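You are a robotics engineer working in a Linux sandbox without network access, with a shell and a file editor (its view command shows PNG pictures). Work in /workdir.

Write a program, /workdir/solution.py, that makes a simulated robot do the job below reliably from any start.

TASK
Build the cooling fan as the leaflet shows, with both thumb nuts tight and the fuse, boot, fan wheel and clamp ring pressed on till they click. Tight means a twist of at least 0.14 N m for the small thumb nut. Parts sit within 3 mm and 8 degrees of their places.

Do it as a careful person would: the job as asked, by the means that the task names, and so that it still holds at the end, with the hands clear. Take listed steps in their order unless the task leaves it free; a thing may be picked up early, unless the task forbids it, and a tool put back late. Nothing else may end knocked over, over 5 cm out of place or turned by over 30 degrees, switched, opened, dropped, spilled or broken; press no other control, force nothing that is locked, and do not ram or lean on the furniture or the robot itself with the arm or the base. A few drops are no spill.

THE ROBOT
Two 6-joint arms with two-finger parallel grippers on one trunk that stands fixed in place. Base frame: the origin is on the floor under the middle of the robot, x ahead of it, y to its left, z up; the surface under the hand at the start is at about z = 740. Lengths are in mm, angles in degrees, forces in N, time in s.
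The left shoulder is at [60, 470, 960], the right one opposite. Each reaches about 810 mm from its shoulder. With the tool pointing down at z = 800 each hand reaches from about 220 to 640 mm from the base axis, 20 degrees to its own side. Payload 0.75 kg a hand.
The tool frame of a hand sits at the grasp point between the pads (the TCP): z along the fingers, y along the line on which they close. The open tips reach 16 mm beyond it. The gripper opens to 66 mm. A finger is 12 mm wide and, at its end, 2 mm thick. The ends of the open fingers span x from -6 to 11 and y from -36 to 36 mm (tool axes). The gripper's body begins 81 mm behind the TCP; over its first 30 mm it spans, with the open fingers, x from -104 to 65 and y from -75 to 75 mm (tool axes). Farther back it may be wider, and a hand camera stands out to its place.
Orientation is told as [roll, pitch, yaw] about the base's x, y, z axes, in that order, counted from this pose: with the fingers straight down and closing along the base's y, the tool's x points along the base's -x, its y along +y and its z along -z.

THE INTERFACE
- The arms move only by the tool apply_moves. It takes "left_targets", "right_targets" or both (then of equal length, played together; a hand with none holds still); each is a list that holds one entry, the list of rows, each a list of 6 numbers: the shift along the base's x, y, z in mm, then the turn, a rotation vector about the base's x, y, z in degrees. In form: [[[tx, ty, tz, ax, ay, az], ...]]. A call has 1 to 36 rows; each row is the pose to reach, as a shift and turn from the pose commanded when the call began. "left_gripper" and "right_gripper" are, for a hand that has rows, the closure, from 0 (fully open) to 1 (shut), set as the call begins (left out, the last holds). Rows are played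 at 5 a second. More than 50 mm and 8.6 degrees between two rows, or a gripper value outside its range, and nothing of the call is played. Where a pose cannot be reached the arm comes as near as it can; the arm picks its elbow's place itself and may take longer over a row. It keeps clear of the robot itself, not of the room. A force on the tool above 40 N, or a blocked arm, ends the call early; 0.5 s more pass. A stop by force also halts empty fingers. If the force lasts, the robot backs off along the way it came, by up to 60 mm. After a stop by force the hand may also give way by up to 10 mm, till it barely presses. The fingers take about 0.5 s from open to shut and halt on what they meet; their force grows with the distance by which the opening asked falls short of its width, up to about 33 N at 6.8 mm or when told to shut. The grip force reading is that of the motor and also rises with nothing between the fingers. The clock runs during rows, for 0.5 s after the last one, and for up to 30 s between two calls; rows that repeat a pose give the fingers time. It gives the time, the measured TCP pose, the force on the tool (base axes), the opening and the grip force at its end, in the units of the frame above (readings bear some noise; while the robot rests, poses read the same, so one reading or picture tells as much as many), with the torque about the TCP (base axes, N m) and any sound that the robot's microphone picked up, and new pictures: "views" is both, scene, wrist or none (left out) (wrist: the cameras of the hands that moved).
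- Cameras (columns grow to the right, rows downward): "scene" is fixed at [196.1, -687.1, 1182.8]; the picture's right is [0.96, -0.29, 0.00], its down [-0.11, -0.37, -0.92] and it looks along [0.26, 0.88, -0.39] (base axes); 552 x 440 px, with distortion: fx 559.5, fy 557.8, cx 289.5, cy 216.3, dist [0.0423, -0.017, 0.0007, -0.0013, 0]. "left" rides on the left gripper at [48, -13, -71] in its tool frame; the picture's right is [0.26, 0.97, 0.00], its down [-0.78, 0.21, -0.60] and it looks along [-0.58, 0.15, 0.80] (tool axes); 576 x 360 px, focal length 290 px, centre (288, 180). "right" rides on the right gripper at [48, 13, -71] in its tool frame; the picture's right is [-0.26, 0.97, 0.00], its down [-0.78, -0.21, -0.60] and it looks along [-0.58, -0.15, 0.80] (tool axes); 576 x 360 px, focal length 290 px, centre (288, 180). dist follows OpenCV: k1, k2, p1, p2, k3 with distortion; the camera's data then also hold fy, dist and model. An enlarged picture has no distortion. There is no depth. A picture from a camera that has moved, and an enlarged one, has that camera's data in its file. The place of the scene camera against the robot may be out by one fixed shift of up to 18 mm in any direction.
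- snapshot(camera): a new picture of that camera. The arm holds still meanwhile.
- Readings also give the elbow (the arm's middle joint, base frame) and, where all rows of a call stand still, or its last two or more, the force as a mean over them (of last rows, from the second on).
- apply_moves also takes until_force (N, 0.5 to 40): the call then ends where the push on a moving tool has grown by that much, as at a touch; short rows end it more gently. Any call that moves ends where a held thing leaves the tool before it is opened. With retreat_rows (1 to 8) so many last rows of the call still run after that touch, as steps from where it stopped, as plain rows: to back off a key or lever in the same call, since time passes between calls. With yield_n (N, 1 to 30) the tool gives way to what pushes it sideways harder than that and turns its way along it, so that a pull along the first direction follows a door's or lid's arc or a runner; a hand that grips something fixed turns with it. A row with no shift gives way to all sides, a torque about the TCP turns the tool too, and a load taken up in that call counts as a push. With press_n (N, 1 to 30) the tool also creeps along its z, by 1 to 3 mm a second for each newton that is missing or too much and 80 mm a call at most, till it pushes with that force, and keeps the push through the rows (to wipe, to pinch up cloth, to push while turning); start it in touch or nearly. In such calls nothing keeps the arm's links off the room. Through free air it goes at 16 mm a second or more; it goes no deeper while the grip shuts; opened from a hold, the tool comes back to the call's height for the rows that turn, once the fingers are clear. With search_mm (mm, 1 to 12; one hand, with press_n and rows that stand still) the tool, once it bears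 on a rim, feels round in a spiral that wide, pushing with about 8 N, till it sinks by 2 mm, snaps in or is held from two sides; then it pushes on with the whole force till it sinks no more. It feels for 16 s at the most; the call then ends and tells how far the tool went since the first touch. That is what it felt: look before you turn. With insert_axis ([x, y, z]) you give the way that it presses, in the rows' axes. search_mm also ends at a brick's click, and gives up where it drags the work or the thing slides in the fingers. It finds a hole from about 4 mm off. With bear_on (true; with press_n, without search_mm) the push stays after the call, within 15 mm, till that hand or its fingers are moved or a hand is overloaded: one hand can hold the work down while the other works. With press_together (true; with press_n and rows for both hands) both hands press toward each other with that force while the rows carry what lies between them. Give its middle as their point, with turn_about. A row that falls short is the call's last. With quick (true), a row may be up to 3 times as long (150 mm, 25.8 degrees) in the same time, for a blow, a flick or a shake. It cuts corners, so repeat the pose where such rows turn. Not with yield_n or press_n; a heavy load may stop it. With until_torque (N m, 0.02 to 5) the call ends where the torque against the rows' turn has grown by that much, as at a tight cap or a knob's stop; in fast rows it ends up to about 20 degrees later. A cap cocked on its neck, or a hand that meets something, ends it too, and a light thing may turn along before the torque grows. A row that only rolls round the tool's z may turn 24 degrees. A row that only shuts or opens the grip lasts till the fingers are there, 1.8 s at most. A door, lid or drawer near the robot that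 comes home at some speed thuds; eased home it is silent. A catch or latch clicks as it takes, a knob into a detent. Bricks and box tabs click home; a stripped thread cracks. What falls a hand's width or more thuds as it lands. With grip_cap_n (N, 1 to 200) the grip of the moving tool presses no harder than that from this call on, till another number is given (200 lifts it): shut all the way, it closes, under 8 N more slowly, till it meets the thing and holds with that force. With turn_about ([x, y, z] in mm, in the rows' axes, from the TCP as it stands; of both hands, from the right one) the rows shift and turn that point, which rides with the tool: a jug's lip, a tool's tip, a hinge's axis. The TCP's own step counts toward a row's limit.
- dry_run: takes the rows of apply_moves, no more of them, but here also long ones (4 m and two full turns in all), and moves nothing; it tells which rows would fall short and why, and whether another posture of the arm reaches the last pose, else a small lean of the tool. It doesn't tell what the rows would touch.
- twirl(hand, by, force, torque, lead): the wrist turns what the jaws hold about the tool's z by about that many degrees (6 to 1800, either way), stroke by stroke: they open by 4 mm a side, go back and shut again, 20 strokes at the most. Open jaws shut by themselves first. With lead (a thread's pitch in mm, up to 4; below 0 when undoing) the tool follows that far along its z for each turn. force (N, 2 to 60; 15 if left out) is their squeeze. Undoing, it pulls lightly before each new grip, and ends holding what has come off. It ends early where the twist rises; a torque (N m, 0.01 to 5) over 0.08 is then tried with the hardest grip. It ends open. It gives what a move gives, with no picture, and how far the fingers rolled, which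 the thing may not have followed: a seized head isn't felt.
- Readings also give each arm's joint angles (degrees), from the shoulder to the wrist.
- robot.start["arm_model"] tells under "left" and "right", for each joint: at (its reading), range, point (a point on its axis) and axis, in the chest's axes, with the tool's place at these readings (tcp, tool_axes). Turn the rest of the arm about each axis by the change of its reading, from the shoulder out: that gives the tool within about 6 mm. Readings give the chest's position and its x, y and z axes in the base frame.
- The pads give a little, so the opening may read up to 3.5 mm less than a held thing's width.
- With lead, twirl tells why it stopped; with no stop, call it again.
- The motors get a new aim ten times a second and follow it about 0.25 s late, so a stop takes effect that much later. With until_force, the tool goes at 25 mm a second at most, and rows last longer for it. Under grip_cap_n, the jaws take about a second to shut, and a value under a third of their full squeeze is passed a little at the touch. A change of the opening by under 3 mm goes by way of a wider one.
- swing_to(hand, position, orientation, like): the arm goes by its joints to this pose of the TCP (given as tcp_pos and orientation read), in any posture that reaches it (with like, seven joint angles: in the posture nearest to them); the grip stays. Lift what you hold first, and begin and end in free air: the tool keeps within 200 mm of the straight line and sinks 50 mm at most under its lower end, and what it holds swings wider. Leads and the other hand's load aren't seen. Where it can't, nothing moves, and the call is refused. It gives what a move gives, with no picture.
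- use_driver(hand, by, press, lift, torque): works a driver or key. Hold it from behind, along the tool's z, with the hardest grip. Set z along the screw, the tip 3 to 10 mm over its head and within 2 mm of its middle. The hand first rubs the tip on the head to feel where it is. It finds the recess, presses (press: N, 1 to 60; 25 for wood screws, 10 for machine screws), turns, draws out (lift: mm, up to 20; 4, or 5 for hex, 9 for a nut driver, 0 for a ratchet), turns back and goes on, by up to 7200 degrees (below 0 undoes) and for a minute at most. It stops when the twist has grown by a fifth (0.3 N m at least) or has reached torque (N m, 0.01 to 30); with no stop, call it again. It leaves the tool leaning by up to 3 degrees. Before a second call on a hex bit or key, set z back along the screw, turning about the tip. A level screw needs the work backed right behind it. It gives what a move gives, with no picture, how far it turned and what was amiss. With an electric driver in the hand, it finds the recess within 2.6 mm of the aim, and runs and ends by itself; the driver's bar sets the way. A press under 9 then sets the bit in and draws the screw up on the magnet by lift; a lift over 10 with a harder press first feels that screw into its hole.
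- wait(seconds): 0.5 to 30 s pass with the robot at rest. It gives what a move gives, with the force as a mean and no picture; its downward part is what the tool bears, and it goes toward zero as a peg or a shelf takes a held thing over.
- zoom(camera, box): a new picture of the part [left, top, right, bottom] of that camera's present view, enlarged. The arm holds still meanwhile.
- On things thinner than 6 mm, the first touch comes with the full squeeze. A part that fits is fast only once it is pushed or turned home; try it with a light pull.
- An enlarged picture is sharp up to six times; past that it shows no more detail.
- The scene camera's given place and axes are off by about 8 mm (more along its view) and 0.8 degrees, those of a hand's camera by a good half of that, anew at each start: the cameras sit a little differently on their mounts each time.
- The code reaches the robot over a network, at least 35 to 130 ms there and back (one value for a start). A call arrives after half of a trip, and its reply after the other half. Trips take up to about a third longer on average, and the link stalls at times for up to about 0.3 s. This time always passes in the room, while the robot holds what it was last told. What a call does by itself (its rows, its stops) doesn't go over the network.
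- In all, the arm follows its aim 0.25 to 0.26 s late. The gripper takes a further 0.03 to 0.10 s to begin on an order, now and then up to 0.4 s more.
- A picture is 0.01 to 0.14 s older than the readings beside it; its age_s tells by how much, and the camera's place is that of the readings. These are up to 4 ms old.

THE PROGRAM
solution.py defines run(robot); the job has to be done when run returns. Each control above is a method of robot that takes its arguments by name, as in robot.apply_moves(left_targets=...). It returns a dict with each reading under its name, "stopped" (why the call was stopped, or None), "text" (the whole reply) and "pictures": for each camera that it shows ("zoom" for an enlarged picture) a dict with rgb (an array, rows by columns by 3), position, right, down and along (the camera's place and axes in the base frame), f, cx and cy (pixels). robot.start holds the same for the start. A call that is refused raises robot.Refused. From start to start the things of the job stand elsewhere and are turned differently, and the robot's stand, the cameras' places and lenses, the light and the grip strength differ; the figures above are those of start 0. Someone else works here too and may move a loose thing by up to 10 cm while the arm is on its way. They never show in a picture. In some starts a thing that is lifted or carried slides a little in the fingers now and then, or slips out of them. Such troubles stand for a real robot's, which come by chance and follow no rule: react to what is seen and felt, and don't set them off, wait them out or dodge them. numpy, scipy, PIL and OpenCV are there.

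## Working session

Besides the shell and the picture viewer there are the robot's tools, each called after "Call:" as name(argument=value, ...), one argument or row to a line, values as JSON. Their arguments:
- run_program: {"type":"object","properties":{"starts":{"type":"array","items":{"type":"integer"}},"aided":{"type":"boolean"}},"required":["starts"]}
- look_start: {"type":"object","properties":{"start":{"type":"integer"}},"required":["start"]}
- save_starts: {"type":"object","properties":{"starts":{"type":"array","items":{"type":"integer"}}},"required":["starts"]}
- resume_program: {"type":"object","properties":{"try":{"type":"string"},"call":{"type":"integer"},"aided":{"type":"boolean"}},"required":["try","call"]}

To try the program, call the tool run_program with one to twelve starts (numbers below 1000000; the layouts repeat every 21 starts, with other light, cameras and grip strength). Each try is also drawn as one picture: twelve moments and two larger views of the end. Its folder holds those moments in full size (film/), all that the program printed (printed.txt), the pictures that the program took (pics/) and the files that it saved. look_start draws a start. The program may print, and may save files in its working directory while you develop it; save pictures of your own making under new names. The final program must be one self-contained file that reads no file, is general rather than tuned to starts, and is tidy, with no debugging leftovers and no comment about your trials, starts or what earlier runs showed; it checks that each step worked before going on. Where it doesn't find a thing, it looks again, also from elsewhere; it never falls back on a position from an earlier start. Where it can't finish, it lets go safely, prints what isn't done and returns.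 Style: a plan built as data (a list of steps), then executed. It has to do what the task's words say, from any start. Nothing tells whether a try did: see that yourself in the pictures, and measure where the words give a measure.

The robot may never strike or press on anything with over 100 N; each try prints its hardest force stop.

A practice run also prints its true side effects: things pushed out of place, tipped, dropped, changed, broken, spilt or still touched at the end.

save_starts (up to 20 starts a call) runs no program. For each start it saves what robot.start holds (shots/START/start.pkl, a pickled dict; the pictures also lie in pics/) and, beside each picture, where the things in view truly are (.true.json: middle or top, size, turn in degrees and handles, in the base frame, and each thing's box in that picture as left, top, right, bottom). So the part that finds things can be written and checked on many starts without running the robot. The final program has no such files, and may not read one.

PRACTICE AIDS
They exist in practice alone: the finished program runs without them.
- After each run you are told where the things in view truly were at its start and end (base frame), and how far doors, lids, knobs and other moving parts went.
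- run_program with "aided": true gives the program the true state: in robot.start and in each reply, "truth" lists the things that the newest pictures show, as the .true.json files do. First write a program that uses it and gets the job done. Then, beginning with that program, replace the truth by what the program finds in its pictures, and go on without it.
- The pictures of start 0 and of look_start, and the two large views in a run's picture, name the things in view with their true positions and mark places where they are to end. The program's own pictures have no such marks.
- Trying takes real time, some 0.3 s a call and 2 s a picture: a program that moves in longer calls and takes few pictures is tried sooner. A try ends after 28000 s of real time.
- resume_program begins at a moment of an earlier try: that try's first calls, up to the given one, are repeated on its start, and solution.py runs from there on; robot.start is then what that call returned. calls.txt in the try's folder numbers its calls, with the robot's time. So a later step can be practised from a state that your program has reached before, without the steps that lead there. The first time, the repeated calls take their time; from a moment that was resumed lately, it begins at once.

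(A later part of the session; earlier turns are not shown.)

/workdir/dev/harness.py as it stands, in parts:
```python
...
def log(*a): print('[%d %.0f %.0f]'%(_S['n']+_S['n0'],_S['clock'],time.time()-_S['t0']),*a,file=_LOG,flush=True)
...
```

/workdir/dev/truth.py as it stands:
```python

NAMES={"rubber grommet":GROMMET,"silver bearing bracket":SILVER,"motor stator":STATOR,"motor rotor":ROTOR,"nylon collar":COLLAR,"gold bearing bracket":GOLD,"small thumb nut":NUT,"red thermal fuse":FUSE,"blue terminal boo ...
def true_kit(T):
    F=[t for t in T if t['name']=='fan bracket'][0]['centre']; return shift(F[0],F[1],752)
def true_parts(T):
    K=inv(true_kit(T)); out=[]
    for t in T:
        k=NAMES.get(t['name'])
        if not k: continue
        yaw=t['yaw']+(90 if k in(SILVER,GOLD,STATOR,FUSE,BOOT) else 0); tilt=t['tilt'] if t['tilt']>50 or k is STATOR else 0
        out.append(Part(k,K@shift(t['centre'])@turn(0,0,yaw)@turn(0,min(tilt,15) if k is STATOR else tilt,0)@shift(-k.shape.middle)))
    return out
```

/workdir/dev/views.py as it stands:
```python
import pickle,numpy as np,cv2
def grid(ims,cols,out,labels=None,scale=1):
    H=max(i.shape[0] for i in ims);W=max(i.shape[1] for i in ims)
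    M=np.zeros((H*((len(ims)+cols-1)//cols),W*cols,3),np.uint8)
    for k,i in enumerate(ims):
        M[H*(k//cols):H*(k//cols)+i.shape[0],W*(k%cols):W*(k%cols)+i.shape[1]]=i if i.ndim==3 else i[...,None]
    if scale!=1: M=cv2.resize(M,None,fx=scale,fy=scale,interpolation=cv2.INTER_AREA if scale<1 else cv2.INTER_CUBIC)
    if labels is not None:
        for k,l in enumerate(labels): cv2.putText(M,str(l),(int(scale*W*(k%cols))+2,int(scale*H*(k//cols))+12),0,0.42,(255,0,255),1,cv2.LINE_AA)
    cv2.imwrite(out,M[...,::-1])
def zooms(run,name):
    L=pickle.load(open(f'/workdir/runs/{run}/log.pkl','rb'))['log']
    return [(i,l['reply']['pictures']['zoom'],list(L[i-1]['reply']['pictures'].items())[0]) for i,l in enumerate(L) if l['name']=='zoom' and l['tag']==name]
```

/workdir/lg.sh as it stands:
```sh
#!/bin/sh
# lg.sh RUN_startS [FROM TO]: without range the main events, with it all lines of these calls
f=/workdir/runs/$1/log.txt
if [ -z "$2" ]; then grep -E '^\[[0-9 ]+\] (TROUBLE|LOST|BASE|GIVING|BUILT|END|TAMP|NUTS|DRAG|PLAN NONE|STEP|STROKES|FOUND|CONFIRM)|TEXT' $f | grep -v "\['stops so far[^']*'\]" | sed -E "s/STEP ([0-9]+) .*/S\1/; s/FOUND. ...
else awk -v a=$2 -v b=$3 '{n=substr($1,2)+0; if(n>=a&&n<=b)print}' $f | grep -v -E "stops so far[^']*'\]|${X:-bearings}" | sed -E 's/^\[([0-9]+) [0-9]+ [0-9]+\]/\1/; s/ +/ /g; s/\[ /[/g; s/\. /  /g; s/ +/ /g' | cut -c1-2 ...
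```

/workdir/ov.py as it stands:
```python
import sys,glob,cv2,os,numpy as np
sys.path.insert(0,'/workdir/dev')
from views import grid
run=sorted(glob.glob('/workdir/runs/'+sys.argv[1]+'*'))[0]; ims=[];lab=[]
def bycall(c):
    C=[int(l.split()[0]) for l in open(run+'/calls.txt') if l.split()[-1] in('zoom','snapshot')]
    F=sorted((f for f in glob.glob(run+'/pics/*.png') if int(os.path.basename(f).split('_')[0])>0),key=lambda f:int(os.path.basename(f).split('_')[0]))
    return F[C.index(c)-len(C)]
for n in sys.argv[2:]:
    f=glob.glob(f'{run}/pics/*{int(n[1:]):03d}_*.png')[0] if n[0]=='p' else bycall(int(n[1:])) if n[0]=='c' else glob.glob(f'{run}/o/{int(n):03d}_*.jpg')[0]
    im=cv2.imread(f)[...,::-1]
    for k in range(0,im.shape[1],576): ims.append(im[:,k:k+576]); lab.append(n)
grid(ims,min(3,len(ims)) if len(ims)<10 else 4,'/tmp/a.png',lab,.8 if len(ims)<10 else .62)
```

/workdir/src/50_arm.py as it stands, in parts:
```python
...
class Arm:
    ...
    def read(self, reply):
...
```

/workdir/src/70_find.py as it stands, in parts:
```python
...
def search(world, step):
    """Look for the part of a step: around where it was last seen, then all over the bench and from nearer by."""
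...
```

Call:
run_program(
  starts=[14,16],
  aided=true,
)

```text
start 14: the program ran to its end; ended at 1507 s after 1221 calls; force stops 0; side effects: none; picture: runs/039_start14/film.png
truly, at the start (base frame, mm): rubber grommet middle [369.0, 11.0, 745.0], turned 7.0 degrees; rubber grommet middle [374.0, 223.0, 745.0], turned -23.0 degrees; silver bearing bracket middle [459.0, 214.0, 758.0], turned 59.0 degrees; motor stator middle [635.0, 255.0, 772.0], turned -5.0 degrees; motor rotor middle [566.0, 135.0, 793.0], turned 24.0 degrees; nylon collar middle [509.0, 120.0, 756.0], turned 167.0 degrees; gold bearing bracket middle [359.0, -80.0, 750.0], turned -20.0 degrees; small thumb nut middle [397.0, -189.0, 750.0], turned 110.0 degrees; small thumb nut middle [423.0, 5.0, 761.0], turned -97.0 degrees; red thermal fuse middle [459.0, -299.0, 748.0], turned 63.0 degrees; blue terminal boot middle [474.0, -293.0, 745.0], turned -4.0 degrees; fan wheel middle [620.0, -213.0, 772.0], turned 119.0 degrees; clamp ring middle [358.0, 167.0, 744.0], turned 158.0 degrees; fan bracket middle [562.0, 10.0, 794.0], turned -90.0 degrees; fan job board middle [555.0, 10.0, 752.0], turned -90.0 degrees
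truly, at the end (base frame, mm): rubber grommet middle [528.0, 12.0, 775.0], turned 19.0 degrees; rubber grommet middle [519.0, -50.0, 775.0], turned 59.0 degrees; silver bearing bracket middle [523.0, -19.0, 786.0], turned -97.0 degrees; motor stator middle [540.0, -21.0, 803.0], turned -97.0 degrees; motor rotor middle [523.0, -19.0, 823.0], turned 11.0 degrees; nylon collar middle [523.0, -19.0, 813.0], turned -167.0 degrees; gold bearing bracket middle [523.0, -19.0, 818.0], turned -97.0 degrees; small thumb nut middle [519.0, -51.0, 835.0], turned -15.0 degrees; small thumb nut middle [527.0, 13.0, 835.0], turned -119.0 degrees; red thermal fuse middle [562.0, -12.0, 824.0], turned 81.0 degrees; blue terminal boot middle [559.0, -34.0, 824.0], turned -99.0 degrees; fan wheel middle [522.0, -19.0, 863.0], turned 130.0 degrees; clamp ring middle [522.0, -19.0, 879.0], turned -109.0 degrees; fan bracket middle [535.0, -21.0, 794.0], turned -98.0 degrees; fan job board middle [555.0, 10.0, 752.0], turned -90.0 degrees
built

start 16: the program ran to its end; ended at 2380 s after 2193 calls; force stops 0; side effects: none; picture: runs/039_start16/film.png
truly, at the start (base frame, mm): rubber grommet middle [424.0, 30.0, 757.0], turned 111.0 degrees; rubber grommet middle [474.0, 252.0, 757.0], turned -79.0 degrees; silver bearing bracket middle [344.0, 308.0, 746.0], turned 84.0 degrees; motor stator middle [646.0, 398.0, 770.0], turned -90.0 degrees; motor rotor middle [653.0, -23.0, 793.0], turned 131.0 degrees; nylon collar middle [436.0, 175.0, 756.0], turned 59.0 degrees; gold bearing bracket middle [387.0, 48.0, 750.0], turned -93.0 degrees; small thumb nut middle [604.0, -185.0, 749.0], turned 79.0 degrees; small thumb nut middle [500.0, -23.0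, 761.0], turned 83.0 degrees; red thermal fuse middle [472.0, 144.0, 760.0], turned -14.0 degrees; blue terminal boot middle [660.0, 140.0, 760.0], turned -84.0 degrees; fan wheel middle [515.0, -197.0, 761.0], turned 179.0 degrees; clamp ring middle [345.0, -112.0, 744.0], turned 65.0 degrees; fan bracket middle [562.0, 110.0, 794.0], turned -90.0 degrees; fan job board middle [555.0, 110.0, 752.0], turned -90.0 degrees
truly, at the end (base frame, mm): rubber grommet middle [550.0, 76.0, 775.0], turned 116.0 degrees; rubber grommet middle [551.0, 140.0, 775.0], turned -49.0 degrees; silver bearing bracket middle [550.0, 108.0, 786.0], turned -90.0 degrees; motor stator middle [567.0, 109.0, 803.0], turned -90.0 degrees; motor rotor middle [551.0, 109.0, 823.0], turned -10.0 degrees; nylon collar middle [551.0, 109.0, 813.0], turned 59.0 degrees; gold bearing bracket middle [551.0, 109.0, 818.0], turned -90.0 degrees; small thumb nut middle [550.0, 77.0, 835.0], turned 30.0 degrees; small thumb nut middle [551.0, 141.0, 835.0], turned 70.0 degrees; blue terminal boot middle [588.0, 98.0, 824.0], turned -89.0 degrees; fan wheel middle [551.0, 109.0, 863.0], turned -11.0 degrees; clamp ring middle [551.0, 109.0, 879.0], turned 135.0 degrees; fan bracket middle [563.0, 109.0, 794.0], turned -90.0 degrees; fan job board middle [555.0, 110.0, 752.0], turned -90.0 degrees
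built
```

```bash
cd /workdir; N=90 ./lg.sh 039_start14; echo; N=120 ./lg.sh 039_start16
```

```text
0 S0|23 S1|128 MISSING []|188 S2|251 S3|266 ['stopped in row 4 (left hand): the held thing left the tool; the commanded pose is now the measured one']|266 ('the left arm was stopped: stopped in row 4 (left hand): the held thing left the tool; the commanded pose is now the measured one') ['fit_part', |267 LOST silver bracket [-104.  206.   41.]|308 MISSING []|364 S4|365 DRAG over 23 right [-33. -31.   0.] base [0.4 0.2] -0.2|379 BASE MOVED [-25.3 -30.8] -7.7|380 DRAG over 4 None [0. 0. 0.] base [-25.3 -30.8] -7.7|380 S5|473 S6|528 S7|587 S8|654 S9|707 S10|708 STROKES left 13 az 7..-82 lean 30|788 NUTS [(-189, 110.0, 734.0), (13, -120.0, 826.0)]|788 S11|814 BASE MOVED [-27.3 -28.5] -7.1|838 S12|839 STROKES right 17 az 112..-7 lean 30|907 NUTS [(-51, -15.0, 826.0), (13, -120.0, 826.0)]|907 S13|986 ['heard: snap']|1002 S14|1007 ('the boot lies otherwise than it seemed') ['fit_part', 'pick', 'grasp', 'look']|1081 ['heard: snap']|1103 S15|1143 ['heard: snap']|1158 S16|1206 ['heard: snap']|1217 BUILT|1221 END sim 1324 pic 156 cpu 179|

0 S0|23 S1|128 MISSING ['stator']|183 S2|242 BASE MOVED [-5.5 -0. ] -0.3|242 S3|267 BASE MOVED [-0.2  0.5] 0.3|298 S4|299 DRAG over -6 None [0. 0. 0.] base [0.4 0.3] 0.1|306 ('the boot lies otherwise than it seemed') ['arrange_bench', 'move_aside', 'pick', 'grasp', 'look']|310 DRAG over -6 None [0. 0. 0.] base [0.4 0.3] 0.1|344 DRAG over -6 None [0. 0. 0.] base [0.4 0.3] 0.1|344 S5|449 MISSING ['stator']|605 MISSING ['stator']|605 ('the stator is nowhere to be seen') ['fit_part', 'search']|719 CONFIRM stator [ 84. 290.  18.] True 0.51|719 MISSING []|777 ('the stator has slid in the fingers') ['fit_part', 'descend', 'make_sure']|830 ('the stator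 has slid in the fingers') ['fit_part', 'descend', 'make_sure']|834 PLAN NONE stator [-13.2  -3.9 118.6] tilt 22 [21.2 -3.4] yaw 3.6|849 LOST stator [-285. -108.   29.]|849 ("the stator isn't where it was") ['fit_part', 'put_away', 'put_down', 'keep_in_sight']|892 MISSING ['stator']|1004 CONFIRM stator [-312.  -58.    8.] True 0.49|1004 MISSING []|1106 S6|1159 PLAN NONE rotor [-200.6 -347.1  -10.6] tilt 39 [-1.1 35.8] yaw 89.2|1174 LOST rotor [-285. -131.   29.]|1174 ("the rotor isn't where it was") ['fit_part', 'put_away', 'put_down', 'keep_in_sight']|1216 MISSING []|1246 ('the rotor has slid in the fingers') ['fit_part', 'arrive', 'make_sure']|1283 S7|1342 S8|1361 ['stopped in row 8 (left hand): the held thing left the tool; the commanded pose is now the measured one']|1361 ('the left arm was stopped: stopped in row 8 (left hand): the held thing left the tool; the commanded pose is now the measured one') ['fit_part',|1362 LOST gold bracket [-177.  -56.  129.]|1405 MISSING []|1464 S9|1514 S10|1515 STROKES left 17 az 7..-112 lean 25|1620 NUTS [(-185, 79.0, 740.0), (142, 69.0, 826.0)]|1620 S11|1671 S12|1672 STROKES left 5 az -52..-82 lean 20|1892 NUTS [(77, 30.0, 826.0), (141, 69.0, 826.0)]|1892 S13|1939 ['heard: snap']|1951 S14|2030 ['heard: snap']|2046 S15|2127 ['heard: snap']|2138 S16|2181 ['heard: snap']|2189 BUILT|2193 END sim 1904 pic 374 cpu 362|
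```

```bash
cd /workdir; X='bearings|edge|glide|wiggle' N=100 ./lg.sh 039_start16 719 892 | grep -v "^892 refit\|^719 refit" | cut -c1-180; cat dev/det3.py; sed -n 60,128p src/30_parts.py
```

```text
719 CONFIRM stator [84 290 18.] True 0.51
719 FOUND stator [84 290 17.] T29 MISSING []
720 CHECKPOINT 5
720 PLAN stator [84 290 17.] T29 left (26, 0, 21.3) az -45 lean 37 -> [-12 0 40.] T0 az 0 lean 25 [-41 53 53 22 57 -52.] 4.0 0.4s
721 travel left [3 42 79 -41 43 22.] True
724 refit o102 stator sc 0.75 sh 0.77 gr -0.2 [66.5 283.8 9 ] tilt 29 [0.3 28 ] yaw 0.3 moved [-0.9 0 1.8 -0.1 0.4 -0.1] TRUE d[-0 1 2.] T29 Y-90 z[-19 54.]
727 refit o103 stator sc 0.74 sh 0.80 gr -1.3 [65.9 284.3 9.5] tilt 29 [-0.3 28.1] yaw 0.4 moved [-0.6 0.5 0.6 -0.1 -0.7 0.1] TRUE d[-1 1 3.] T29 Y-90 z[-19 54.]
730 grip 0.0 -> 37.9 5.7 moved [-0.1 0.1 -1.2 0 0 0.4]
731 grip 0.0 -> 37.9 20.0 moved [-0 0 -0.1 -0 0 0.1]
736 refit o104 stator sc 0.71 sh 0.81 gr -1.7 [65.3 282.7 46.6] tilt 29 [-0.6 27.9] yaw 0.7 moved [0.2 -0.2 -0.4 0.5 -0.3 0.4] TRUE d[-2 2 2.] T29 Y-89 z[18 92.]
737 CHECKPOINT 5
737 PLAN stator [82 289 58.] T29 left (26, 0, 21.3) az -45 lean 38 -> [-12 0 40.] T0 az 0 lean 25 [-41 54 52 22 57 -53.] 4.0 0.1s
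738 travel left [-41 50 47 20 66 -49.] True
739 travel right [32 46 56 33 62 -66.] True
744 refit o105 stator sc 0.59 sh 0.81 gr -2.5 [-14.9 -0.3 106.1] tilt 1 [1.2 0.3] yaw 0.6 moved [-1 -0.5 1 -0.3 1 0.3] TRUE d[-2 -0 1.] T1 Y-89 z[96 136.]
749 refit o106 stator sc 0.58 sh 0.81 gr -2.4 [-13 -1.4 91.8] tilt 1 [0.9 -0.1] yaw -0.3 moved [-0.2 0 0.1 -0.4 0.1 -0.3] TRUE d[-2 1 1.] T1 Y-90 z[82 122.]
760 refit o107 stator sc 0.58 sh 0.81 gr -2.3 [-11.7 0.3 86.3] tilt 2 [1.7 -0.6] yaw -0.2 moved [-0.1 -0 0.1 0 0.6 0.1] TRUE d[-1 0 1.] T2 Y-90 z[75 117.]
771 refit o108 stator sc 0.57 sh 0.86 gr -3.5 [-14.3 1.3 82.7] tilt 18 [17.7 -1.8] yaw 0.4 moved [-4.4 -0.4 7.8 0.1 16.7 0.7] TRUE d[-2 0 1.] T19 Y-90 z[55 118.]
777 refit o109 stator sc 0.56 sh 0.84 gr -3.8 [-14.5 0.8 86.5] tilt 15 [14.7 -2.4] yaw 0.3 moved [0.6 -0 -1.8 -0.1 -3.7 -0.2] TRUE d[-2 0 1.] T15 Y-90 z[62 122.]
777 TROUBLE Trouble('the stator has slid in the fingers') ['carry_out', 'action', 'fit_part', 'descend', 'make_sure']
782 CHECKPOINT 5
782 PLAN stator [1 -1 125.] T17 left (26, 0, 21.3) az 7 lean 23 -> [-11 -0 40.] T0 az 0 lean 39 [-44 49 68 45 41 -74.] 16.0 0.1s
783 travel left [-44 43 66 39 48 -66.] True
787 refit o110 stator sc 0.56 sh 0.83 gr -3.7 [-9.9 -0 112 ] tilt 5 [-4.7 0.6] yaw 0.2 moved [1.4 -0.2 -1.9 -0.4 -4.6 0 ] TRUE d[-3 0 1.] T5 Y-90 z[101 147.]
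793 refit o111 stator sc 0.57 sh 0.83 gr -2.7 [-10.2 0.5 92.7] tilt 5 [-3.1 4.2] yaw -1.9 moved [0.7 0.1 -0.5 -0.1 -0 -0.1] TRUE d[-2 -0 0.] T5 Y-92 z[80 129.]
808 refit o112 stator sc 0.54 sh 0.85 gr -4.2 [-15.3 0.2 80.4] tilt 8 [7.9 -0.6] yaw -0.6 moved [-2.8 -0 3.8 0.4 7.6 -0.2] TRUE d[-3 -0 1.] T8 Y-90 z[63 113.]
814 refit o113 stator sc 0.54 sh 0.85 gr -3.8 [-16.7 -1.2 91.3] tilt 8 [7.8 -1.1] yaw 0.0 moved [0.2 0 -0.7 -0.1 -1.4 0.2] TRUE d[-2 -0 1.] T8 Y-90 z[74 124.]
824 refit o114 stator sc 0.55 sh 0.92 gr -5.5 [-15.3 0.3 85.8] tilt 19 [18.8 -2 ] yaw 1.7 moved [-4.4 -0.5 8 -0.3 17.3 0.8] TRUE d[-2 0 1.] T20 Y-88 z[57 122.]
830 refit o115 stator sc 0.58 sh 0.93 gr -4.8 [-12.4 -1.5 93 ] tilt 20 [19.5 -2.3] yaw 2.5 moved [4.4 1.1 -1.5 -0.2 0.1 0.5] TRUE d[1 2 -1.] T20 Y-88 z[65 132.]
830 TROUBLE Trouble('the stator has slid in the fingers') ['carry_out', 'action', 'fit_part', 'descend', 'make_sure']
834 CHECKPOINT 5
834 PLAN NONE stator [-13.2 -3.9 118.6] tilt 22 [21.2 -3.4] yaw 3.6
835 travel left [-66 45 67 3 70 -5.] True
838 refit o116 stator sc 0.76 sh 0.93 gr 1.0 [-294.5 -90 64.9] tilt 55 [20.2 -42.5] yaw -64.0 moved [-1.1 1 -1.4 -2.5 -1.9 -0.3] TRUE d[1 -1 -1.] T55 Y-154 z[16 100.]
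845 grip 44.9 -> 44.9 0.1 moved [1 0.3 -0.3 -0 -0 -0.2]
849 refit o117 stator sc 0.12 sh 0.70 gr -4.8 [-294.1 -72 -4.6] tilt 11 [-5 9.6] yaw -62.4 moved [-0.8 19 -42.6 -61.8 -31.8 1.2] TRUE d[24 -28 4.] T11 Y-154 z[-20 33.]
849 inspect -> False
849 LOST stator [-285 -108 29.]
849 TROUBLE Trouble("the stator isn't where it was") ['carry_out', 'action', 'fit_part', 'put_away', 'put_down', 'keep_in_sight']
851 CHECKPOINT 5
852 travel left [-8 -25 118 0 70 0.] True
853 travel right [72 21 93 -2 59 46.] True
866 travel right [62 29 74 3 96 -5.] True
879 travel right [8 -25 118 0 70 0.] True
880 travel left [-61 32 69 -3 99 2.] True
892 FOUND MISSING ['stator']
from lib import *
import sys
def check(run,n,kind,where,top=14):
    w,P=survey(run,n); where=np.array(where,float)
    if not w.parts:
        find_parts(w,P); w.parts=[p for p in w.parts if p.kind is not kind]
    S=list(itertools.islice(likely_spots(w,kind.shape,P),60))
    r=[i for i,s in enumerate(S) if norm((s-where)[:2])<14]
    V=views_of(where,kind.shape.radius,P,w.screens())
    f=fit_near(w,kind,S[r[0]] if r else where,P)
    print(n,'rank',r,'views',[round(float(v.scale(where)),1) for v in V],'fit %.2f'%f.score,f.pose[:3,3])
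    print('   others',[(tuple(map(int,s[:2])),round(float(fit_near(w,kind,s,P).score),2)) for s in S[:top]])
    return [cv2.resize(cv2.getRectSubPix(v.rgb,(100,100),tuple(map(float,v.project(where)))),(250,250)) for v in V[:3]]
if __name__=='__main__':
    ims=[]
    for n in (128,520,586,638): ims+=check('036_start1',n,COLLAR,(-45,316,-12))
    grid(ims,5,'/tmp/a.png',['']*len(ims),1)
              block((29, 47), (-18, 18), (22, 24), "cream", step=1.5)]
    for side in SIDES:
        pieces += [block((19, 46), (18 * side, 29 * side), (0, 16), "iron", step=1.5),
                   block((21, 54), (17.3 * side, 19 * side), (-8, 24), "cream", step=1.5),
                   block((37.6, 38.4), (8.6 * side, 13.4 * side), (24, 31), "brass"),
                   marking((0, side * STUD_Y), 3, 16)]
    return Shape(*pieces)


def blade_points(blade, outward, across):
    """Points on a blade of the fan wheel; outward and across run from 0 to 1."""
    outward, across = (grid.ravel() for grid in np.meshgrid(outward, across))
    angle = np.radians(72 * blade + (4.2 * outward - 34) * (1 - across) + (16.6 + 14 * outward) * across)
    radius = 10 + 42 * outward
    return np.c_[radius * np.cos(angle), radius * np.sin(angle), 11 + 11.7 * across]


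def wheel():
    pieces = [tube(10, 0, 32.1, "cream", rounding=(0, 0.4)), tube(6.05, 31, 41, "cream", rounding=(0, 0.8))]
    steps = np.linspace(0, 1, 17)
    for blade in range(5):
        rims = blade_points(blade, steps, 0), blade_points(blade, steps, 1), blade_points(blade, 1, steps)
        face = blade_points(blade, steps[1::2], steps[1::2])
        pieces.append(Piece(np.vstack([line(a, b, step=9) for rim in rims for a, b in zip(rim, rim[1:])]),
                            np.c_[face, face * 0 + UP], "cream"))
        pieces += [hull(blade_points(blade, span, (0, 0.5, 1)), slack=0.25) for span in ((0, 0.4), (0.4, 1))]
    return Shape(*pieces)


def rotor():
    return Shape(tube(15, 10.4, 26.8, "iron", rounding=(0.8, 0.8)), marking((0, 0), 8.9, 26.8),
                 tube(2.4, 0, 82, "steel", rounding=(0.6, 0.6)))


def nut():
    return Shape(tube(11, 9, 19.1, "brass", bore=2.8, rounding=(1.5, 1.5), step=0.8), marking((0, 0), 10.1, 19.1),
                 tube(6.5, 0, 10, "brass", bore=2.9, mouth=(1.2, 0), rounding=(0.5, 0), step=0.8))


def sleeve(radius, height, colour, bore):
    return Shape(tube(radius, 0, height, colour, bore=bore, mouth=(1, 1), rounding=(0.6, 0.6), step=0.6))


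def cap(colour):
    slot = [(1.2 * x, 2.8 * y, 0) for x, y in ((-1, -1), (1, -1), (1, 1), (-1, 1))]
    return Shape(block((-5.5, 5.5), (-5.5, 5.5), (0, 17), colour, 1, step=0.6),
                 Piece(np.vstack([line(slot[i - 1], slot[i], -UP, (0.01, 0.01, -1), step=0.6) for i in range(4)])))


@dataclass
class Pinch:
    """A place where the fingers can take a part, coming from one of some azimuths.

    The pads may be set off from that place along the tool's axes. A roll of 90 makes them close along the part's axis.
    """
    point: tuple
    width: float
    azimuths: tuple = (0,)
    cost: float = 0.0
    offset: tuple = (0, 0, 0)
    roll: float = 0.0


@dataclass(eq=False)
class Kind:
    """A kind of part. It looks the same in so many spins about its axis, can lie at these tilts and be propped up at others.

    The crown is the height at which the fingertips can press it down, and their opening for that.
    """
```

```bash
cd /workdir; X='edge|glide|wiggle' N=100 ./lg.sh 039_start16 738 760 | cut -c1-180; X='bearings|edge|glide|wiggle' N=100 ./lg.sh 039_start16 1005 1106 | cut -c1-180; python ov.py 039_start16 105 107
```

```text
738 travel left [-41 50 47 20 66 -49.] True
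739 travel right [32 46 56 33 62 -66.] True
744 bearings left None [0 0 0 0 0 0.]
744 bearings right 0.63 [0.68 1.45 -0.35 0.04 0.26 -0.25]
744 refit o105 stator sc 0.59 sh 0.81 gr -2.5 [-14.9 -0.3 106.1] tilt 1 [1.2 0.3] yaw 0.6 moved [-1 -0.5 1 -0.3 1 0.3] TRUE d[-2 -0 1.] T1 Y-89 z[96 136.]
749 bearings left None [0 0 0 0 0 0.]
749 bearings right 0.68 [0.13 -0.01 -0.32 0.02 -0.05 0.04]
749 refit o106 stator sc 0.58 sh 0.81 gr -2.4 [-13 -1.4 91.8] tilt 1 [0.9 -0.1] yaw -0.3 moved [-0.2 0 0.1 -0.4 0.1 -0.3] TRUE d[-2 1 1.] T1 Y-90 z[82 122.]
760 bearings left None [0 0 0 0 0 0.]
760 bearings right 0.65 [0.48 0.34 -0.28 -0.05 -0.06 -0.03]
760 refit o107 stator sc 0.58 sh 0.81 gr -2.3 [-11.7 0.3 86.3] tilt 2 [1.7 -0.6] yaw -0.2 moved [-0.1 -0 0.1 0 0.6 0.1] TRUE d[-1 0 1.] T2 Y-90 z[75 117.]
1005 CHECKPOINT 5
1005 PLAN stator [-311 -57 6.] T11 left (26, 0, 21.3) az 119 lean 3 -> [-273 -107 -8.] T11 az 59 lean 4 [-68 52 62 6 70 47.] 52 0.6s
1006 travel left [-66 36 83 3 66 -6.] True
1009 refit o155 stator sc 0.72 sh 0.90 gr -0.6 [-318.4 -44.7 -6.4] tilt 12 [-5.3 10.8] yaw -63.8 moved [-1.1 -0.5 2.1 -0.6 -0.4 -0.3] TRUE d[-1 -0 2.] T11 Y-154 z[-20 33.]
1012 refit o156 stator sc 0.69 sh 0.92 gr 0.7 [-317.7 -44.5 -8.3] tilt 11 [-4.9 9.9] yaw -63.7 moved [0.6 0.1 -0.3 0.1 0 0 ] TRUE d[-0 -1 0.] T11 Y-154 z[-20 33.]
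1017 grip 0.0 -> 37.9 6.0 moved [-1 2.3 0.1 0.6 0.6 0.1]
1018 grip 0.0 -> 37.9 19.8 moved [0 0 -0.1 0 -0 0 ]
1023 refit o157 stator sc 0.67 sh 0.88 gr 1.0 [-316 -46.9 32.1] tilt 10 [-4.7 9.2] yaw -63.7 moved [-0.3 0.6 0.1 0.7 0.3 0 ] TRUE d[-0 -0 -1.] T11 Y-154 z[21 73.]
1024 CHECKPOINT 5
1024 PLAN stator [-310 -60 47.] T10 left (26, 0, 21.3) az 118 lean 4 -> [-273 -107 -8.] T11 az 64 lean 4 [-68 52 62 6 70 48.] 52 0.5s
1025 travel left [-68 49 61 6 73 48.] True
1028 refit o158 stator sc 0.70 sh 0.88 gr -0.7 [-272.7 -106.7 19.5] tilt 11 [6.2 9.1] yaw -120.0 moved [0.1 0.3 1.1 -0.2 0.9 -0.3] TRUE d[0 1 1.] T11 Y150 z[7 60.]
1034 grip 44.9 -> 44.9 0.1 moved [-1.8 -0.8 -1.2 -0.1 0.2 -0.1]
1038 refit o159 stator sc 0.73 sh 0.89 gr 0.1 [-273.4 -107.8 -7.8] tilt 12 [5 10.3] yaw -120.5 moved [-0.9 0.7 0.3 -0.9 -0.5 -0.3] TRUE d[-1 -0 1.] T11 Y150 z[-20 33.]
1039 CHECKPOINT 5
1039 PLAN stator [-281 -120 6.] T11 left (26, 0, 21.3) az -120 lean 36 -> [-11 -0 40.] T0 az 0 lean 25 [-41 54 51 22 58 -52.] 4.0 0.6s
1040 travel left [-53 38 89 -43 50 94.] True
1043 refit o160 stator sc 0.75 sh 0.74 gr -0.3 [-272.3 -105.9 -7.5] tilt 10 [5.3 8.8] yaw -120.2 moved [1.1 1.9 1 0.7 -0.2 0.4] TRUE d[0 1 1.] T11 Y150 z[-20 33.]
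1046 refit o161 stator sc 0.76 sh 0.78 gr -0.7 [-272.1 -105.8 -7.6] tilt 11 [5.8 9.2] yaw -120.7 moved [-0.1 -0.7 -0.9 0 0.3 -0.5] TRUE d[1 2 1.] T11 Y150 z[-20 33.]
1051 grip 0.0 -> 37.9 5.4 moved [0.3 0.3 -0.1 0.1 -0 -0 ]
1052 grip 0.0 -> 37.7 19.5 moved [0 0 -0 0 0 0.]
1057 refit o162 stator sc 0.73 sh 0.81 gr 0.5 [-272.2 -105.2 26.8] tilt 11 [5.8 8.8] yaw -121.4 moved [-0.2 -0.6 -0.6 0.1 0.1 -0.4] TRUE d[0 0 -1.] T11 Y149 z[16 68.]
1058 CHECKPOINT 5
1058 PLAN stator [-280 -118 42.] T11 left (26, 0, 21.3) az -122 lean 36 -> [-11 -0 40.] T0 az -1 lean 25 [-41 54 53 22 56 -53.] 4.0 0.1s
1059 travel left [-41 49 48 20 65 -49.] True
1060 travel right [32 46 55 33 63 -66.] True
1065 refit o163 stator sc 0.61 sh 0.82 gr 0.8 [-12.3 1.7 105.2] tilt 1 [0.7 -0.3] yaw 0.8 moved [0.4 -0.1 -0.3 0.1 0.5 0.5] TRUE d[1 -0 2.] T1 Y-89 z[95 136.]
1071 refit o164 stator sc 0.61 sh 0.82 gr 1.3 [-10.6 -1.6 92.6] tilt 1 [0.7 -0.1] yaw 0.0 moved [0.3 0.1 -0.3 0.2 -0.1 -0.1] TRUE d[1 0 1.] T1 Y-90 z[83 123.]
1084 refit o165 stator sc 0.63 sh 0.82 gr 1.5 [-11.7 0.7 76.1] tilt 3 [2.7 -1.4] yaw 0.6 moved [-0.2 0.1 0.2 0.3 0.9 0.1] TRUE d[1 -0 1.] T3 Y-90 z[64 108.]
1100 grip 44.9 -> 44.9 0.2 moved [-0.1 0.4 -0.1 0.1 0.1 0 ]
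1102 CHECKPOINT 5
1106 refit o166 stator sc 0.70 sh 0.97 gr 0.5 [-11.9 0.4 40.4] tilt 0 [-0.1 0.3] yaw -0.2 moved [-1 0.7 0.4 -0.3 -0.1 -0.2] TRUE d[1 -1 1.] T0 Y-90 z[32 71.]
1106 check_seat -> 0.6635421624483016
1106 STEP 6 set the rotor into the stator
```

View /tmp/a.png

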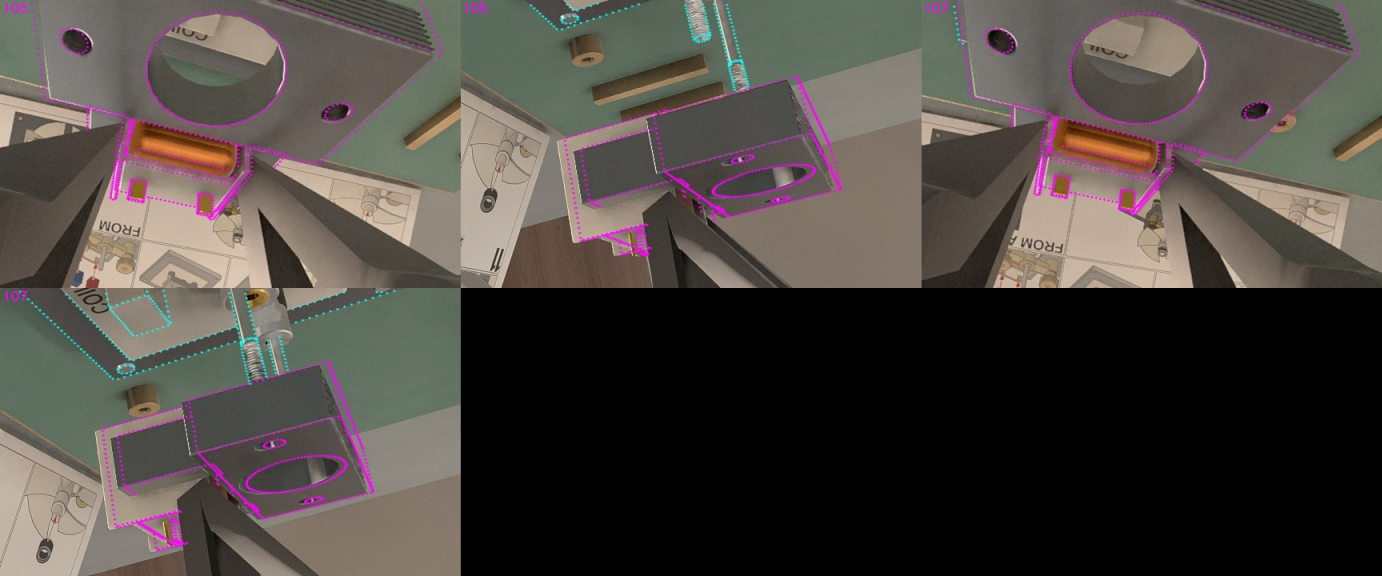

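```bash
cd /workdir; python - <<'EOF'
import glob,re,collections
S=collections.defaultdict(list)
for f in sorted(glob.glob('runs/03[5-9]*/log.txt')):
    L=open(f).read().split('\n')
    for i,l in enumerate(L):
        m=re.search(r'refit o(\d+) (.*) sc (\S+) sh (\S+) gr (\S+) .*TRUE d\[(.*?)\]',l)
        if m and 'bearings' in L[i-1] and 'bearings' in L[i-2] and L[i-1].split()[0]==L[i-2].split()[0]==l.split()[0]:
            none=('None' in L[i-2],'None' in L[i-1])
            S[m[2],none].append((float(m[3]),float(m[5]),f[5:16]))
import numpy as np
for k in sorted(S):
    a=np.array([x[:2] for x in S[k]]); print(k,len(a),'score %.2f'%np.median(a[:,0]),'grown sd %.1f max %.1f'%(a[:,1].std(),abs(a[:,1]).max()),len({x[2] for x in S[k]}))
EOF
sed -n 95,231p src/40_vision.py
```

```text
('boot', (False, False)) 32 score 0.78 grown sd 1.7 max 4.4 7
('clamp ring', (False, False)) 32 score 0.77 grown sd 1.9 max 6.7 6
('clamp ring', (False, True)) 4 score 0.68 grown sd 3.7 max 5.4 3
('clamp ring', (True, False)) 3 score 0.66 grown sd 5.6 max 7.0 3
('clamp ring', (True, True)) 3 score 0.73 grown sd 4.1 max 7.4 2
('collar', (False, False)) 31 score 0.74 grown sd 2.1 max 6.9 8
('collar', (False, True)) 1 score 0.79 grown sd 0.0 max 6.4 1
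('collar', (True, False)) 1 score 0.64 grown sd 0.0 max 4.6 1
('fan wheel', (False, False)) 16 score 0.62 grown sd 0.9 max 1.6 6
('fan wheel', (False, True)) 4 score 0.64 grown sd 0.6 max 0.8 4
('fan wheel', (True, False)) 3 score 0.61 grown sd 1.2 max 1.9 3
('fan wheel', (True, True)) 1 score 0.60 grown sd 0.0 max 1.5 1
('fuse', (False, False)) 33 score 0.80 grown sd 1.5 max 3.9 7
('gold bracket', (False, False)) 30 score 0.68 grown sd 1.7 max 5.4 8
('gold bracket', (False, True)) 1 score 0.67 grown sd 0.0 max 1.0 1
('gold bracket', (True, False)) 1 score 0.75 grown sd 0.0 max 1.5 1
('grommet', (False, False)) 64 score 0.80 grown sd 2.2 max 8.9 8
('rotor', (False, False)) 33 score 0.70 grown sd 2.0 max 5.3 8
('silver bracket', (False, False)) 31 score 0.70 grown sd 1.8 max 6.1 8
('stator', (False, False)) 17 score 0.69 grown sd 0.7 max 1.5 7
('stator', (False, True)) 1 score 0.69 grown sd 0.0 max 0.7 1
('stator', (True, False)) 24 score 0.61 grown sd 2.4 max 5.5 6
('stator', (True, True)) 1 score 0.56 grown sd 0.0 max 3.7 1
('thumb nut', (False, False)) 64 score 0.69 grown sd 2.4 max 9.6 8
('thumb nut', (False, True)) 1 score 0.63 grown sd 0.0 max 3.1 1

def edges_near(picture, drawn, reach, keep=4):
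    """For each traced point, the offsets and strengths of the clearest edges along its normal."""
    offsets = np.arange(-reach - 2, reach + 3, dtype=np.float32)
    along = drawn.normals[:, ::-1] * (1, -1) * np.clip(drawn.spans, 2, 12)[:, None]
    grid = (drawn.pixels[None, :, None] + drawn.normals[None, :, None] * offsets[:, None]
            + along[None, :, None] * np.linspace(-0.4, 0.4, 5)[:, None, None, None]).astype(np.float32)
    strips = cv2.remap(picture.smooth, grid.reshape(-1, len(offsets), 2), None, cv2.INTER_LINEAR,
                       borderMode=cv2.BORDER_REPLICATE).reshape(5, -1, len(offsets), 3)
    profile = strips.mean(0)
    slope = np.linalg.norm(profile[:, 2:] - profile[:, :-2], axis=2) / 2
    before, peak, after = slope[:, :-2], slope[:, 1:-1], slope[:, 2:]
    gain = 100 / (profile[:, 2:-2].mean(2) + BLACK_LEVEL)
    contrast = peak * gain
    skew = gain * np.linalg.norm(strips[4] - strips[0], axis=2)[:, 2:-2] / (0.8 * np.linalg.norm(along, axis=1)[:, None] + 1e-6)
    floor = max(1.6, 3.0 * np.percentile(contrast, 25)) if reach > 5 else 2.0
    strength = np.where((peak >= before) & (peak > after), contrast ** 2 / (contrast ** 2 + floor ** 2 + 3 * skew ** 2), 0)
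    strength *= (contrast / (contrast.max(1, keepdims=True) + 1e-6)) ** 0.3
    where = offsets[2:-2] + np.clip(0.5 * (after - before) / np.maximum(2 * peak - before - after, 1e-6), -1, 1)
    best = np.argsort(-strength, axis=1)[:, :keep]
    return np.take_along_axis(where, best, 1), np.take_along_axis(strength, best, 1)


def pixel_rates(picture, pose, drawn):
    """How far each traced point has moved along its normal, and its rate for a nudge of the pose."""
    points = apply(pose, drawn.points)
    local = apply(inv(picture.camera), points)
    flat = local[:, :2] / local[:, 2:]
    pull = np.c_[drawn.normals, -(drawn.normals * flat).sum(1)] * picture.focal / local[:, 2:] @ picture.camera[:3, :3].T
    moved = ((flat * picture.focal + picture.centre - drawn.pixels) * drawn.normals).sum(1)
    return moved, np.c_[pull, np.radians(np.cross(points - pose[:3, 3], pull))]


def sureness(mm, degrees, axes=None):
    """The information matrix of a pose that is known to within so many mm and degrees."""
    information = np.diag(1 / np.r_[np.ones(3) * mm, np.ones(3) * degrees] ** 2)
    if axes is None:
        return information
    both = np.kron(np.eye(2), axes[:3, :3])
    return both @ information @ both.T


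@dataclass
class Fit:
    """A fitted pose: score is the share of the visible edges that were found, share that of the edges in view."""
    pose: np.ndarray
    score: float = 0.0
    share: float = 0.0
    information: np.ndarray = None
    grown: float = 0.0


def best_fit(fits):
    return max(fits, key=lambda fit: fit.score, default=Fit(np.eye(4)))


def loosened(information, mm, degrees):
    return np.linalg.inv(np.linalg.inv(information) + np.linalg.inv(sureness(mm, degrees)))


def fused(first, second):
    information = first.information + second.information
    step = np.linalg.solve(information, second.information @ difference(second.pose, first.pose))
    return replace(first, pose=nudged(first.pose, step), information=information)


def refine(shape, pose, pictures, prior, slop=2.0, screens=(), anchor=None, stride=1, size_doubt=1e-4):
    """Pull the model onto the edges within about slop mm; prior tells how well anchor is known.

    In each picture the thing may seem larger or smaller than it is, by about the share size_doubt.
    """
    anchor = pose if anchor is None else anchor
    fit, grown = Fit(pose, information=prior), np.zeros(len(pictures))
    for blur in (slop, max(slop / 3, 0.25), 0.12):
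        views = []
        for picture, which in zip(pictures, np.eye(len(pictures))):
            drawn = trace(shape, pose, picture, screens, stride)
            if len(drawn.points) >= 6:
                scale = picture.scale(apply(pose, drawn.points.mean(0)))
                outward = drawn.pixels - picture.project(apply(pose, shape.middle))
                drawn.pixels = drawn.pixels + outward * (grown @ which)
                views.append((picture, drawn, scale, np.outer((outward * drawn.normals).sum(1), which),
                              *edges_near(picture, drawn, int(np.clip(2 * blur * scale, 4, 48)))))
        if not views:
            return Fit(pose, information=prior)
        for ease in (0.8, 0.6, 0.45, 0.33, 0.25):
            information = block_diag(prior, np.eye(len(grown)) / size_doubt ** 2)
            pull = np.r_[prior @ difference(anchor, pose), -grown / size_doubt ** 2]
            found = total = 1e-9
            for picture, drawn, scale, growth, where, strength in views:
                moved, rates = pixel_rates(picture, pose, drawn)
                rates, noise = np.c_[rates, growth], np.hypot(0.6, 0.1 * scale)
                misses = where - (moved + growth @ grown)[:, None]
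                odds = strength ** 2 * np.exp(-0.5 * misses ** 2 / (noise ** 2 + (blur * ease * scale) ** 2))
                worth = np.minimum(drawn.spans / 6, 1) * np.where(drawn.contour, 1, 0.5)
                weights = worth * odds.sum(1) / (odds.sum(1) + 0.15) / noise ** 2
                information += (rates.T * weights) @ rates
                pull += (rates.T * weights) @ ((odds * misses).sum(1) / (odds.sum(1) + 1e-9))
                found += worth @ (strength * np.exp(-0.5 * (misses / np.hypot(1.0, 0.25 * scale)) ** 2)).max(1)
                total += worth.sum()
            step = np.linalg.solve(information, pull)
            pose, grown = nudged(pose, step[:6]), grown + step[6:]
        fit = Fit(pose, found / max(total, 2.0), max(view[1].share for view in views),
                  np.linalg.inv(np.linalg.inv(information)[:6, :6]), grown[np.argmax(abs(grown))])
    return fit


def slide(shape, poses, picture, reach, grain, screens=(), stride=1, screened=True):
    """Slide each pose across the picture by up to reach mm to where its edges match best.

    The match is made at about grain mm a pixel. Gives (match, pose) pairs, the best first.
    """
    results = []
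    scale = picture.scale(poses[0][:3, 3])
    shrink = 2 ** (max(0, round(2 * np.log2(scale * grain))) / 2)
    layers = picture.edge_field(shrink)
    margin = int(reach * scale / shrink) + 2
    for pose in poses:
        drawn = trace(shape, pose, picture, screens, stride, screened)
        near = picture.holds(drawn.pixels, -margin * shrink)
        if near.sum() < 6:
            continue
        cells = ((drawn.pixels[near] + 0.5) / shrink).astype(int)
        low, high = cells.min(0), cells.max(0) + 1
        angle = 2 * np.arctan2(drawn.normals[near, 1], drawn.normals[near, 0])
        worth = (drawn.spans * np.where(drawn.contour, 1, 0.6))[near]
        stamp = np.zeros((*(high - low)[::-1], 4), np.float32)
        np.add.at(stamp, tuple((cells - low).T[::-1]),
                  np.c_[np.cos(angle), np.sin(angle), np.cos(2 * angle), np.sin(2 * angle)] * worth[:, None] / worth.sum())
        window = cv2.warpAffine(layers, np.c_[np.eye(2), margin - low], tuple(map(int, high - low + 2 * margin)),
                                flags=cv2.INTER_NEAREST)
        _, match, _, best = cv2.minMaxLoc(cv2.matchTemplate(window, stamp, cv2.TM_CCORR))
        step = (np.array(best) - margin) * shrink / picture.scale(apply(pose, drawn.points[near].mean(0)))
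        results.append((match, shift(picture.camera[:3, :2] @ step) @ pose))
    return sorted(results, key=lambda result: -result[0])
```

```bash
cd /workdir; cat dev/lib.py | head -120; ls runs/039_start16/pics | sed -n '/^74[0-4]/p'
```

```text
import glob,sys,pickle,time,os
sys.path.insert(0,'/workdir/dev')
import types
_m=types.ModuleType('sol'); sys.modules['sol']=_m
for _f in sorted(glob.glob('/workdir/src/*.py')): exec(compile(open(_f).read(),_f,'exec'),_m.__dict__)
globals().update({k:v for k,v in _m.__dict__.items() if not k.startswith('__')})
from views import grid,zooms
np.set_printoptions(precision=2,suppress=True,linewidth=200)
def rawcam(raw):
    T=np.eye(4); M=np.array([raw['right'],raw['down'],raw['along']]).T
    U,_,V=np.linalg.svd(M); T[:3,:3]=U@V; T[:3,3]=raw['position']; return T
def draw(pic,items,crop=None,up=1,gamma=1):
    im=(255*(pic.rgb/255.)**gamma).astype(np.uint8)
    if up!=1: im=cv2.resize(im,None,fx=up,fy=up,interpolation=cv2.INTER_CUBIC)
    px=None
    for it in items:
        sh,pose=it[:2]; col=it[2] if len(it)>2 else (255,0,255)
        d=trace(sh,pose,pic,it[3] if len(it)>3 else ())
        P=(d.pixels+.5)*up-.5
        if px is None and len(P): px=P
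        for p in P: cv2.circle(im,(int(p[0]*16),int(p[1]*16)),10,col,-1,cv2.LINE_AA,4)
    if crop and px is not None:
        c=((px.min(0)+px.max(0))/2); im=cv2.getRectSubPix(im,crop,(float(int(c[0]))+.5,float(int(c[1]))+.5))
    return im
def fitparams(make,P,free,views,prior,rounds=4,slop=1.0,pri=3.0,verbose=True,anchored=False):
    """views: list of [pose,[pictures]]"""
    P=dict(P)
    for it in range(rounds):
        sl=max(slop*0.55**it,.2)
        S=make(**P); D=[make(**{**P,k:P[k]+1e-5}) for k in free]
        n=len(free); H=np.eye(n)/pri**2; g=np.zeros(n); sc=[]
        for v in views:
            f=refine(S,v[0],v[1],prior,slop=max(sl,.5),anchor=v[2] if anchored else None); v[0]=f.pose; sc.append(f.score)
            A=np.zeros((6+n,6+n)); A[:6,:6]=prior; b=np.zeros(6+n)
            if anchored: b[:6]=prior@difference(v[2],v[0])
            for pic in v[1]:
                d=trace(S,v[0],pic)
                if len(d.points)<6: continue
                s=pic.scale(apply(v[0],d.points.mean(0))); wh,st=edges_near(pic,d,int(np.clip(3*sl*s,4,40)))
                _,J=pixel_rates(pic,v[0],d); eye=apply(inv(v[0]),pic.eye)
                K=np.array([((Dk.outline(eye)[0][d.index]-d.points)@v[0][:3,:3].T*J[:,:3]).sum(1)/1e-5 for Dk in D]).T
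                J=np.c_[J,K]; noise=np.hypot(.6,.1*s)
                o=st**2*np.exp(-.5*wh**2/(noise**2+(sl*s)**2)); w=np.minimum(d.spans/6,1)*np.where(d.contour,1,.5)*o.sum(1)/(o.sum(1)+.15)/noise**2
                A+=(J.T*w)@J; b+=(J.T*w)@((o*wh).sum(1)/(o.sum(1)+1e-9))
            M=A[6:,:6]@np.linalg.inv(A[:6,:6]); H+=A[6:,6:]-M@A[:6,6:]; g+=b[6:]-M@b[:6]
        dp=np.linalg.solve(H,g)
        for k,x in zip(free,dp): P[k]+=x
    sd=np.sqrt(np.diag(np.linalg.inv(H)))
    if verbose: print('scores',np.array(sc)); print(', '.join('%s=%.3f(%.2f)'%(k,P[k],s) for k,s in zip(free,sd)))
    return P
def runlog(run): return pickle.load(open(f'/workdir/runs/{run}/log.pkl','rb'))
import json
def truths(s):
    out=[]
    for k in range(s%21,40,21):
      for f in glob.glob(f'/workdir/shots/{k}/pics/*.true.json'):
        d=json.load(open(f)); d=d if isinstance(d,list) else d.get('things',d)
        for t in d:
            if not any(o['name']==t['name'] and norm(np.subtract(o['centre'],t['centre']))<8 for o in out): out.append(t)
    return out
exec(open('/workdir/dev/truth.py').read())
SHAPES={n:k.shape for n,k in NAMES.items()}
class FakeRobot:
    def __init__(s,start=0): s.start=pickle.load(open(f'/workdir/shots/{start}/start.pkl','rb'))
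def fakeworld(layout):
    w=World(FakeRobot(layout)); T=truths(layout); w.place_kit(true_kit(T)); w.parts=true_parts(T)
    for a in w.arms: a.joints=home(a)
    return w
def unslim(d): return Picture(dict(rgb=d['rgb'],f=d['focal'],cx=d['centre'][0]+.5,cy=d['centre'][1]+.5),d['camera'])
def loadviews(f):
    pose,L=pickle.load(open(f,'rb')); return pose,[unslim(d) for d in L]
import inspect as _insp
def defaults(f): return {k:v.default for k,v in _insp.signature(f).parameters.items()}
def loadsurvey(s):
    D=pickle.load(open(sorted(glob.glob(f'/workdir/runs/*_start{s}/survey.pkl'))[-1],'rb')); P=[]
    for d in D['pics']:
        d['rgb']=cv2.imdecode(d['rgb'],1); p=unslim(d); p.screens=[(fingers(66.0),d['scr'][0]),(hand_shape(66.0,-d['side']),d['scr'][1])]; P.append(p)
    w=World(FakeRobot(0)); w.place_kit(inv(D['state']['base']))
    return w,P,true_parts(truths(s))
def recs(run):
    f=open(f'/workdir/runs/{run}/rec.pkl','rb'); R=[]
    while True:
        try: R.append(pickle.load(f))
        except EOFError: return R
def unslim(d):
    rgb=d['rgb'] if d['rgb'].ndim==3 else cv2.imdecode(d['rgb'],1)
    return Picture(dict(rgb=rgb,f=d['focal'],cx=d['centre'][0]+.5,cy=d['centre'][1]+.5),d['camera'])
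def world_of(st):
    w=World(FakeRobot(0)); K={k.name:k for k in KIT}
    w.place_base(st['fan']); w.robot_base=st['base']; w.parts=[Part(K[n],**{k:v for k,v in d.items() if k in Part.__dataclass_fields__}) for n,d in st['parts']]; w.last_seen={K[k]:v for k,v in st['last_seen'].items()}
    for a,(d,i,j) in zip(w.arms,st['arms']):
        a.__dict__.update(d); a.part=None if i is None else w.parts[i]; a.pinch=a.part and a.part.kind.pinches[j]
    return w
def loadfit(run,n):
    D=pickle.load(open(f'/workdir/runs/{run}/o/{n:03d}.pkl','rb')); w=world_of(D['state']); P=[unslim(d) for d in D['pics']]
    for p in P:
        a=min(w.arms,key=lambda a:norm((a.pose@a.mount)[:3,3]-p.eye)); p.screens=a.screens(p.camera); p.arm=a
    return w,(w.parts[D['part']] if D['part'] is not None else None),P,D
def scatter(panels,cols=3,out='/tmp/a.png',W=420,H=300):
    """panels: (title,[(x,y,colour),...])"""
    ims=[]
    for title,sets in panels:
        im=np.full((H,W,3),255,np.uint8); X=np.concatenate([np.ravel(s[0]) for s in sets]); Y=np.concatenate([np.ravel(s[1]) for s in sets])
        x0,x1,y0,y1=X.min(),X.max()+1e-6,Y.min(),Y.max()+1e-6; f=lambda x,y:(int(40+(x-x0)/(x1-x0)*(W-50)),int(H-22-(y-y0)/(y1-y0)*(H-45)))
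        for lo,hi,ax in((x0,x1,0),(y0,y1,1)):
            st=10**np.floor(np.log10((hi-lo)/2)); st*=2 if (hi-lo)/st>10 else 1
            for v in np.arange(np.ceil(lo/st),hi/st)*st:
                a,b=(f(v,y0),f(v,y1)) if ax==0 else (f(x0,v),f(x1,v)); cv2.line(im,a,b,(225,)*3); cv2.putText(im,'%g'%round(v,3),(a[0]-10,H-6) if ax==0 else (2,a[1]+3),0,.35,(0,0,0))
        for x,y,c in sets:
            for a,b in zip(np.ravel(x),np.ravel(y)): cv2.circle(im,f(a,b),2,c[::-1],-1)
        cv2.putText(im,title,(45,14),0,.45,(0,0,0)); ims.append(im)
    ims+=[ims[0]*0]*(-len(ims)%cols); cv2.imwrite(out,np.vstack([np.hstack(ims[i:i+cols]) for i in range(0,len(ims),cols)]))
def lastrun(r):
    P=np.vstack([r['q0'],r['path']]); out=np.zeros(6)
    for j in range(6):
        d=np.diff(P[:,j])[::-1]; d=d[abs(d)>1e-9]
        if len(d): s=np.sign(d[0]); k=np.argmax(np.r_[np.sign(d)!=s,True]); out[j]=d[:k].sum()
    return out
def rawpic(run,call):
    d=f'/workdir/runs/{run}'; C=[int(l.split()[0]) for l in open(d+'/calls.txt') if l.split()[-1] in('zoom','snapshot')]
742_left.json
742_left.png
743_zoom.json
743_zoom.png
744_zoom.json
744_zoom.png
```

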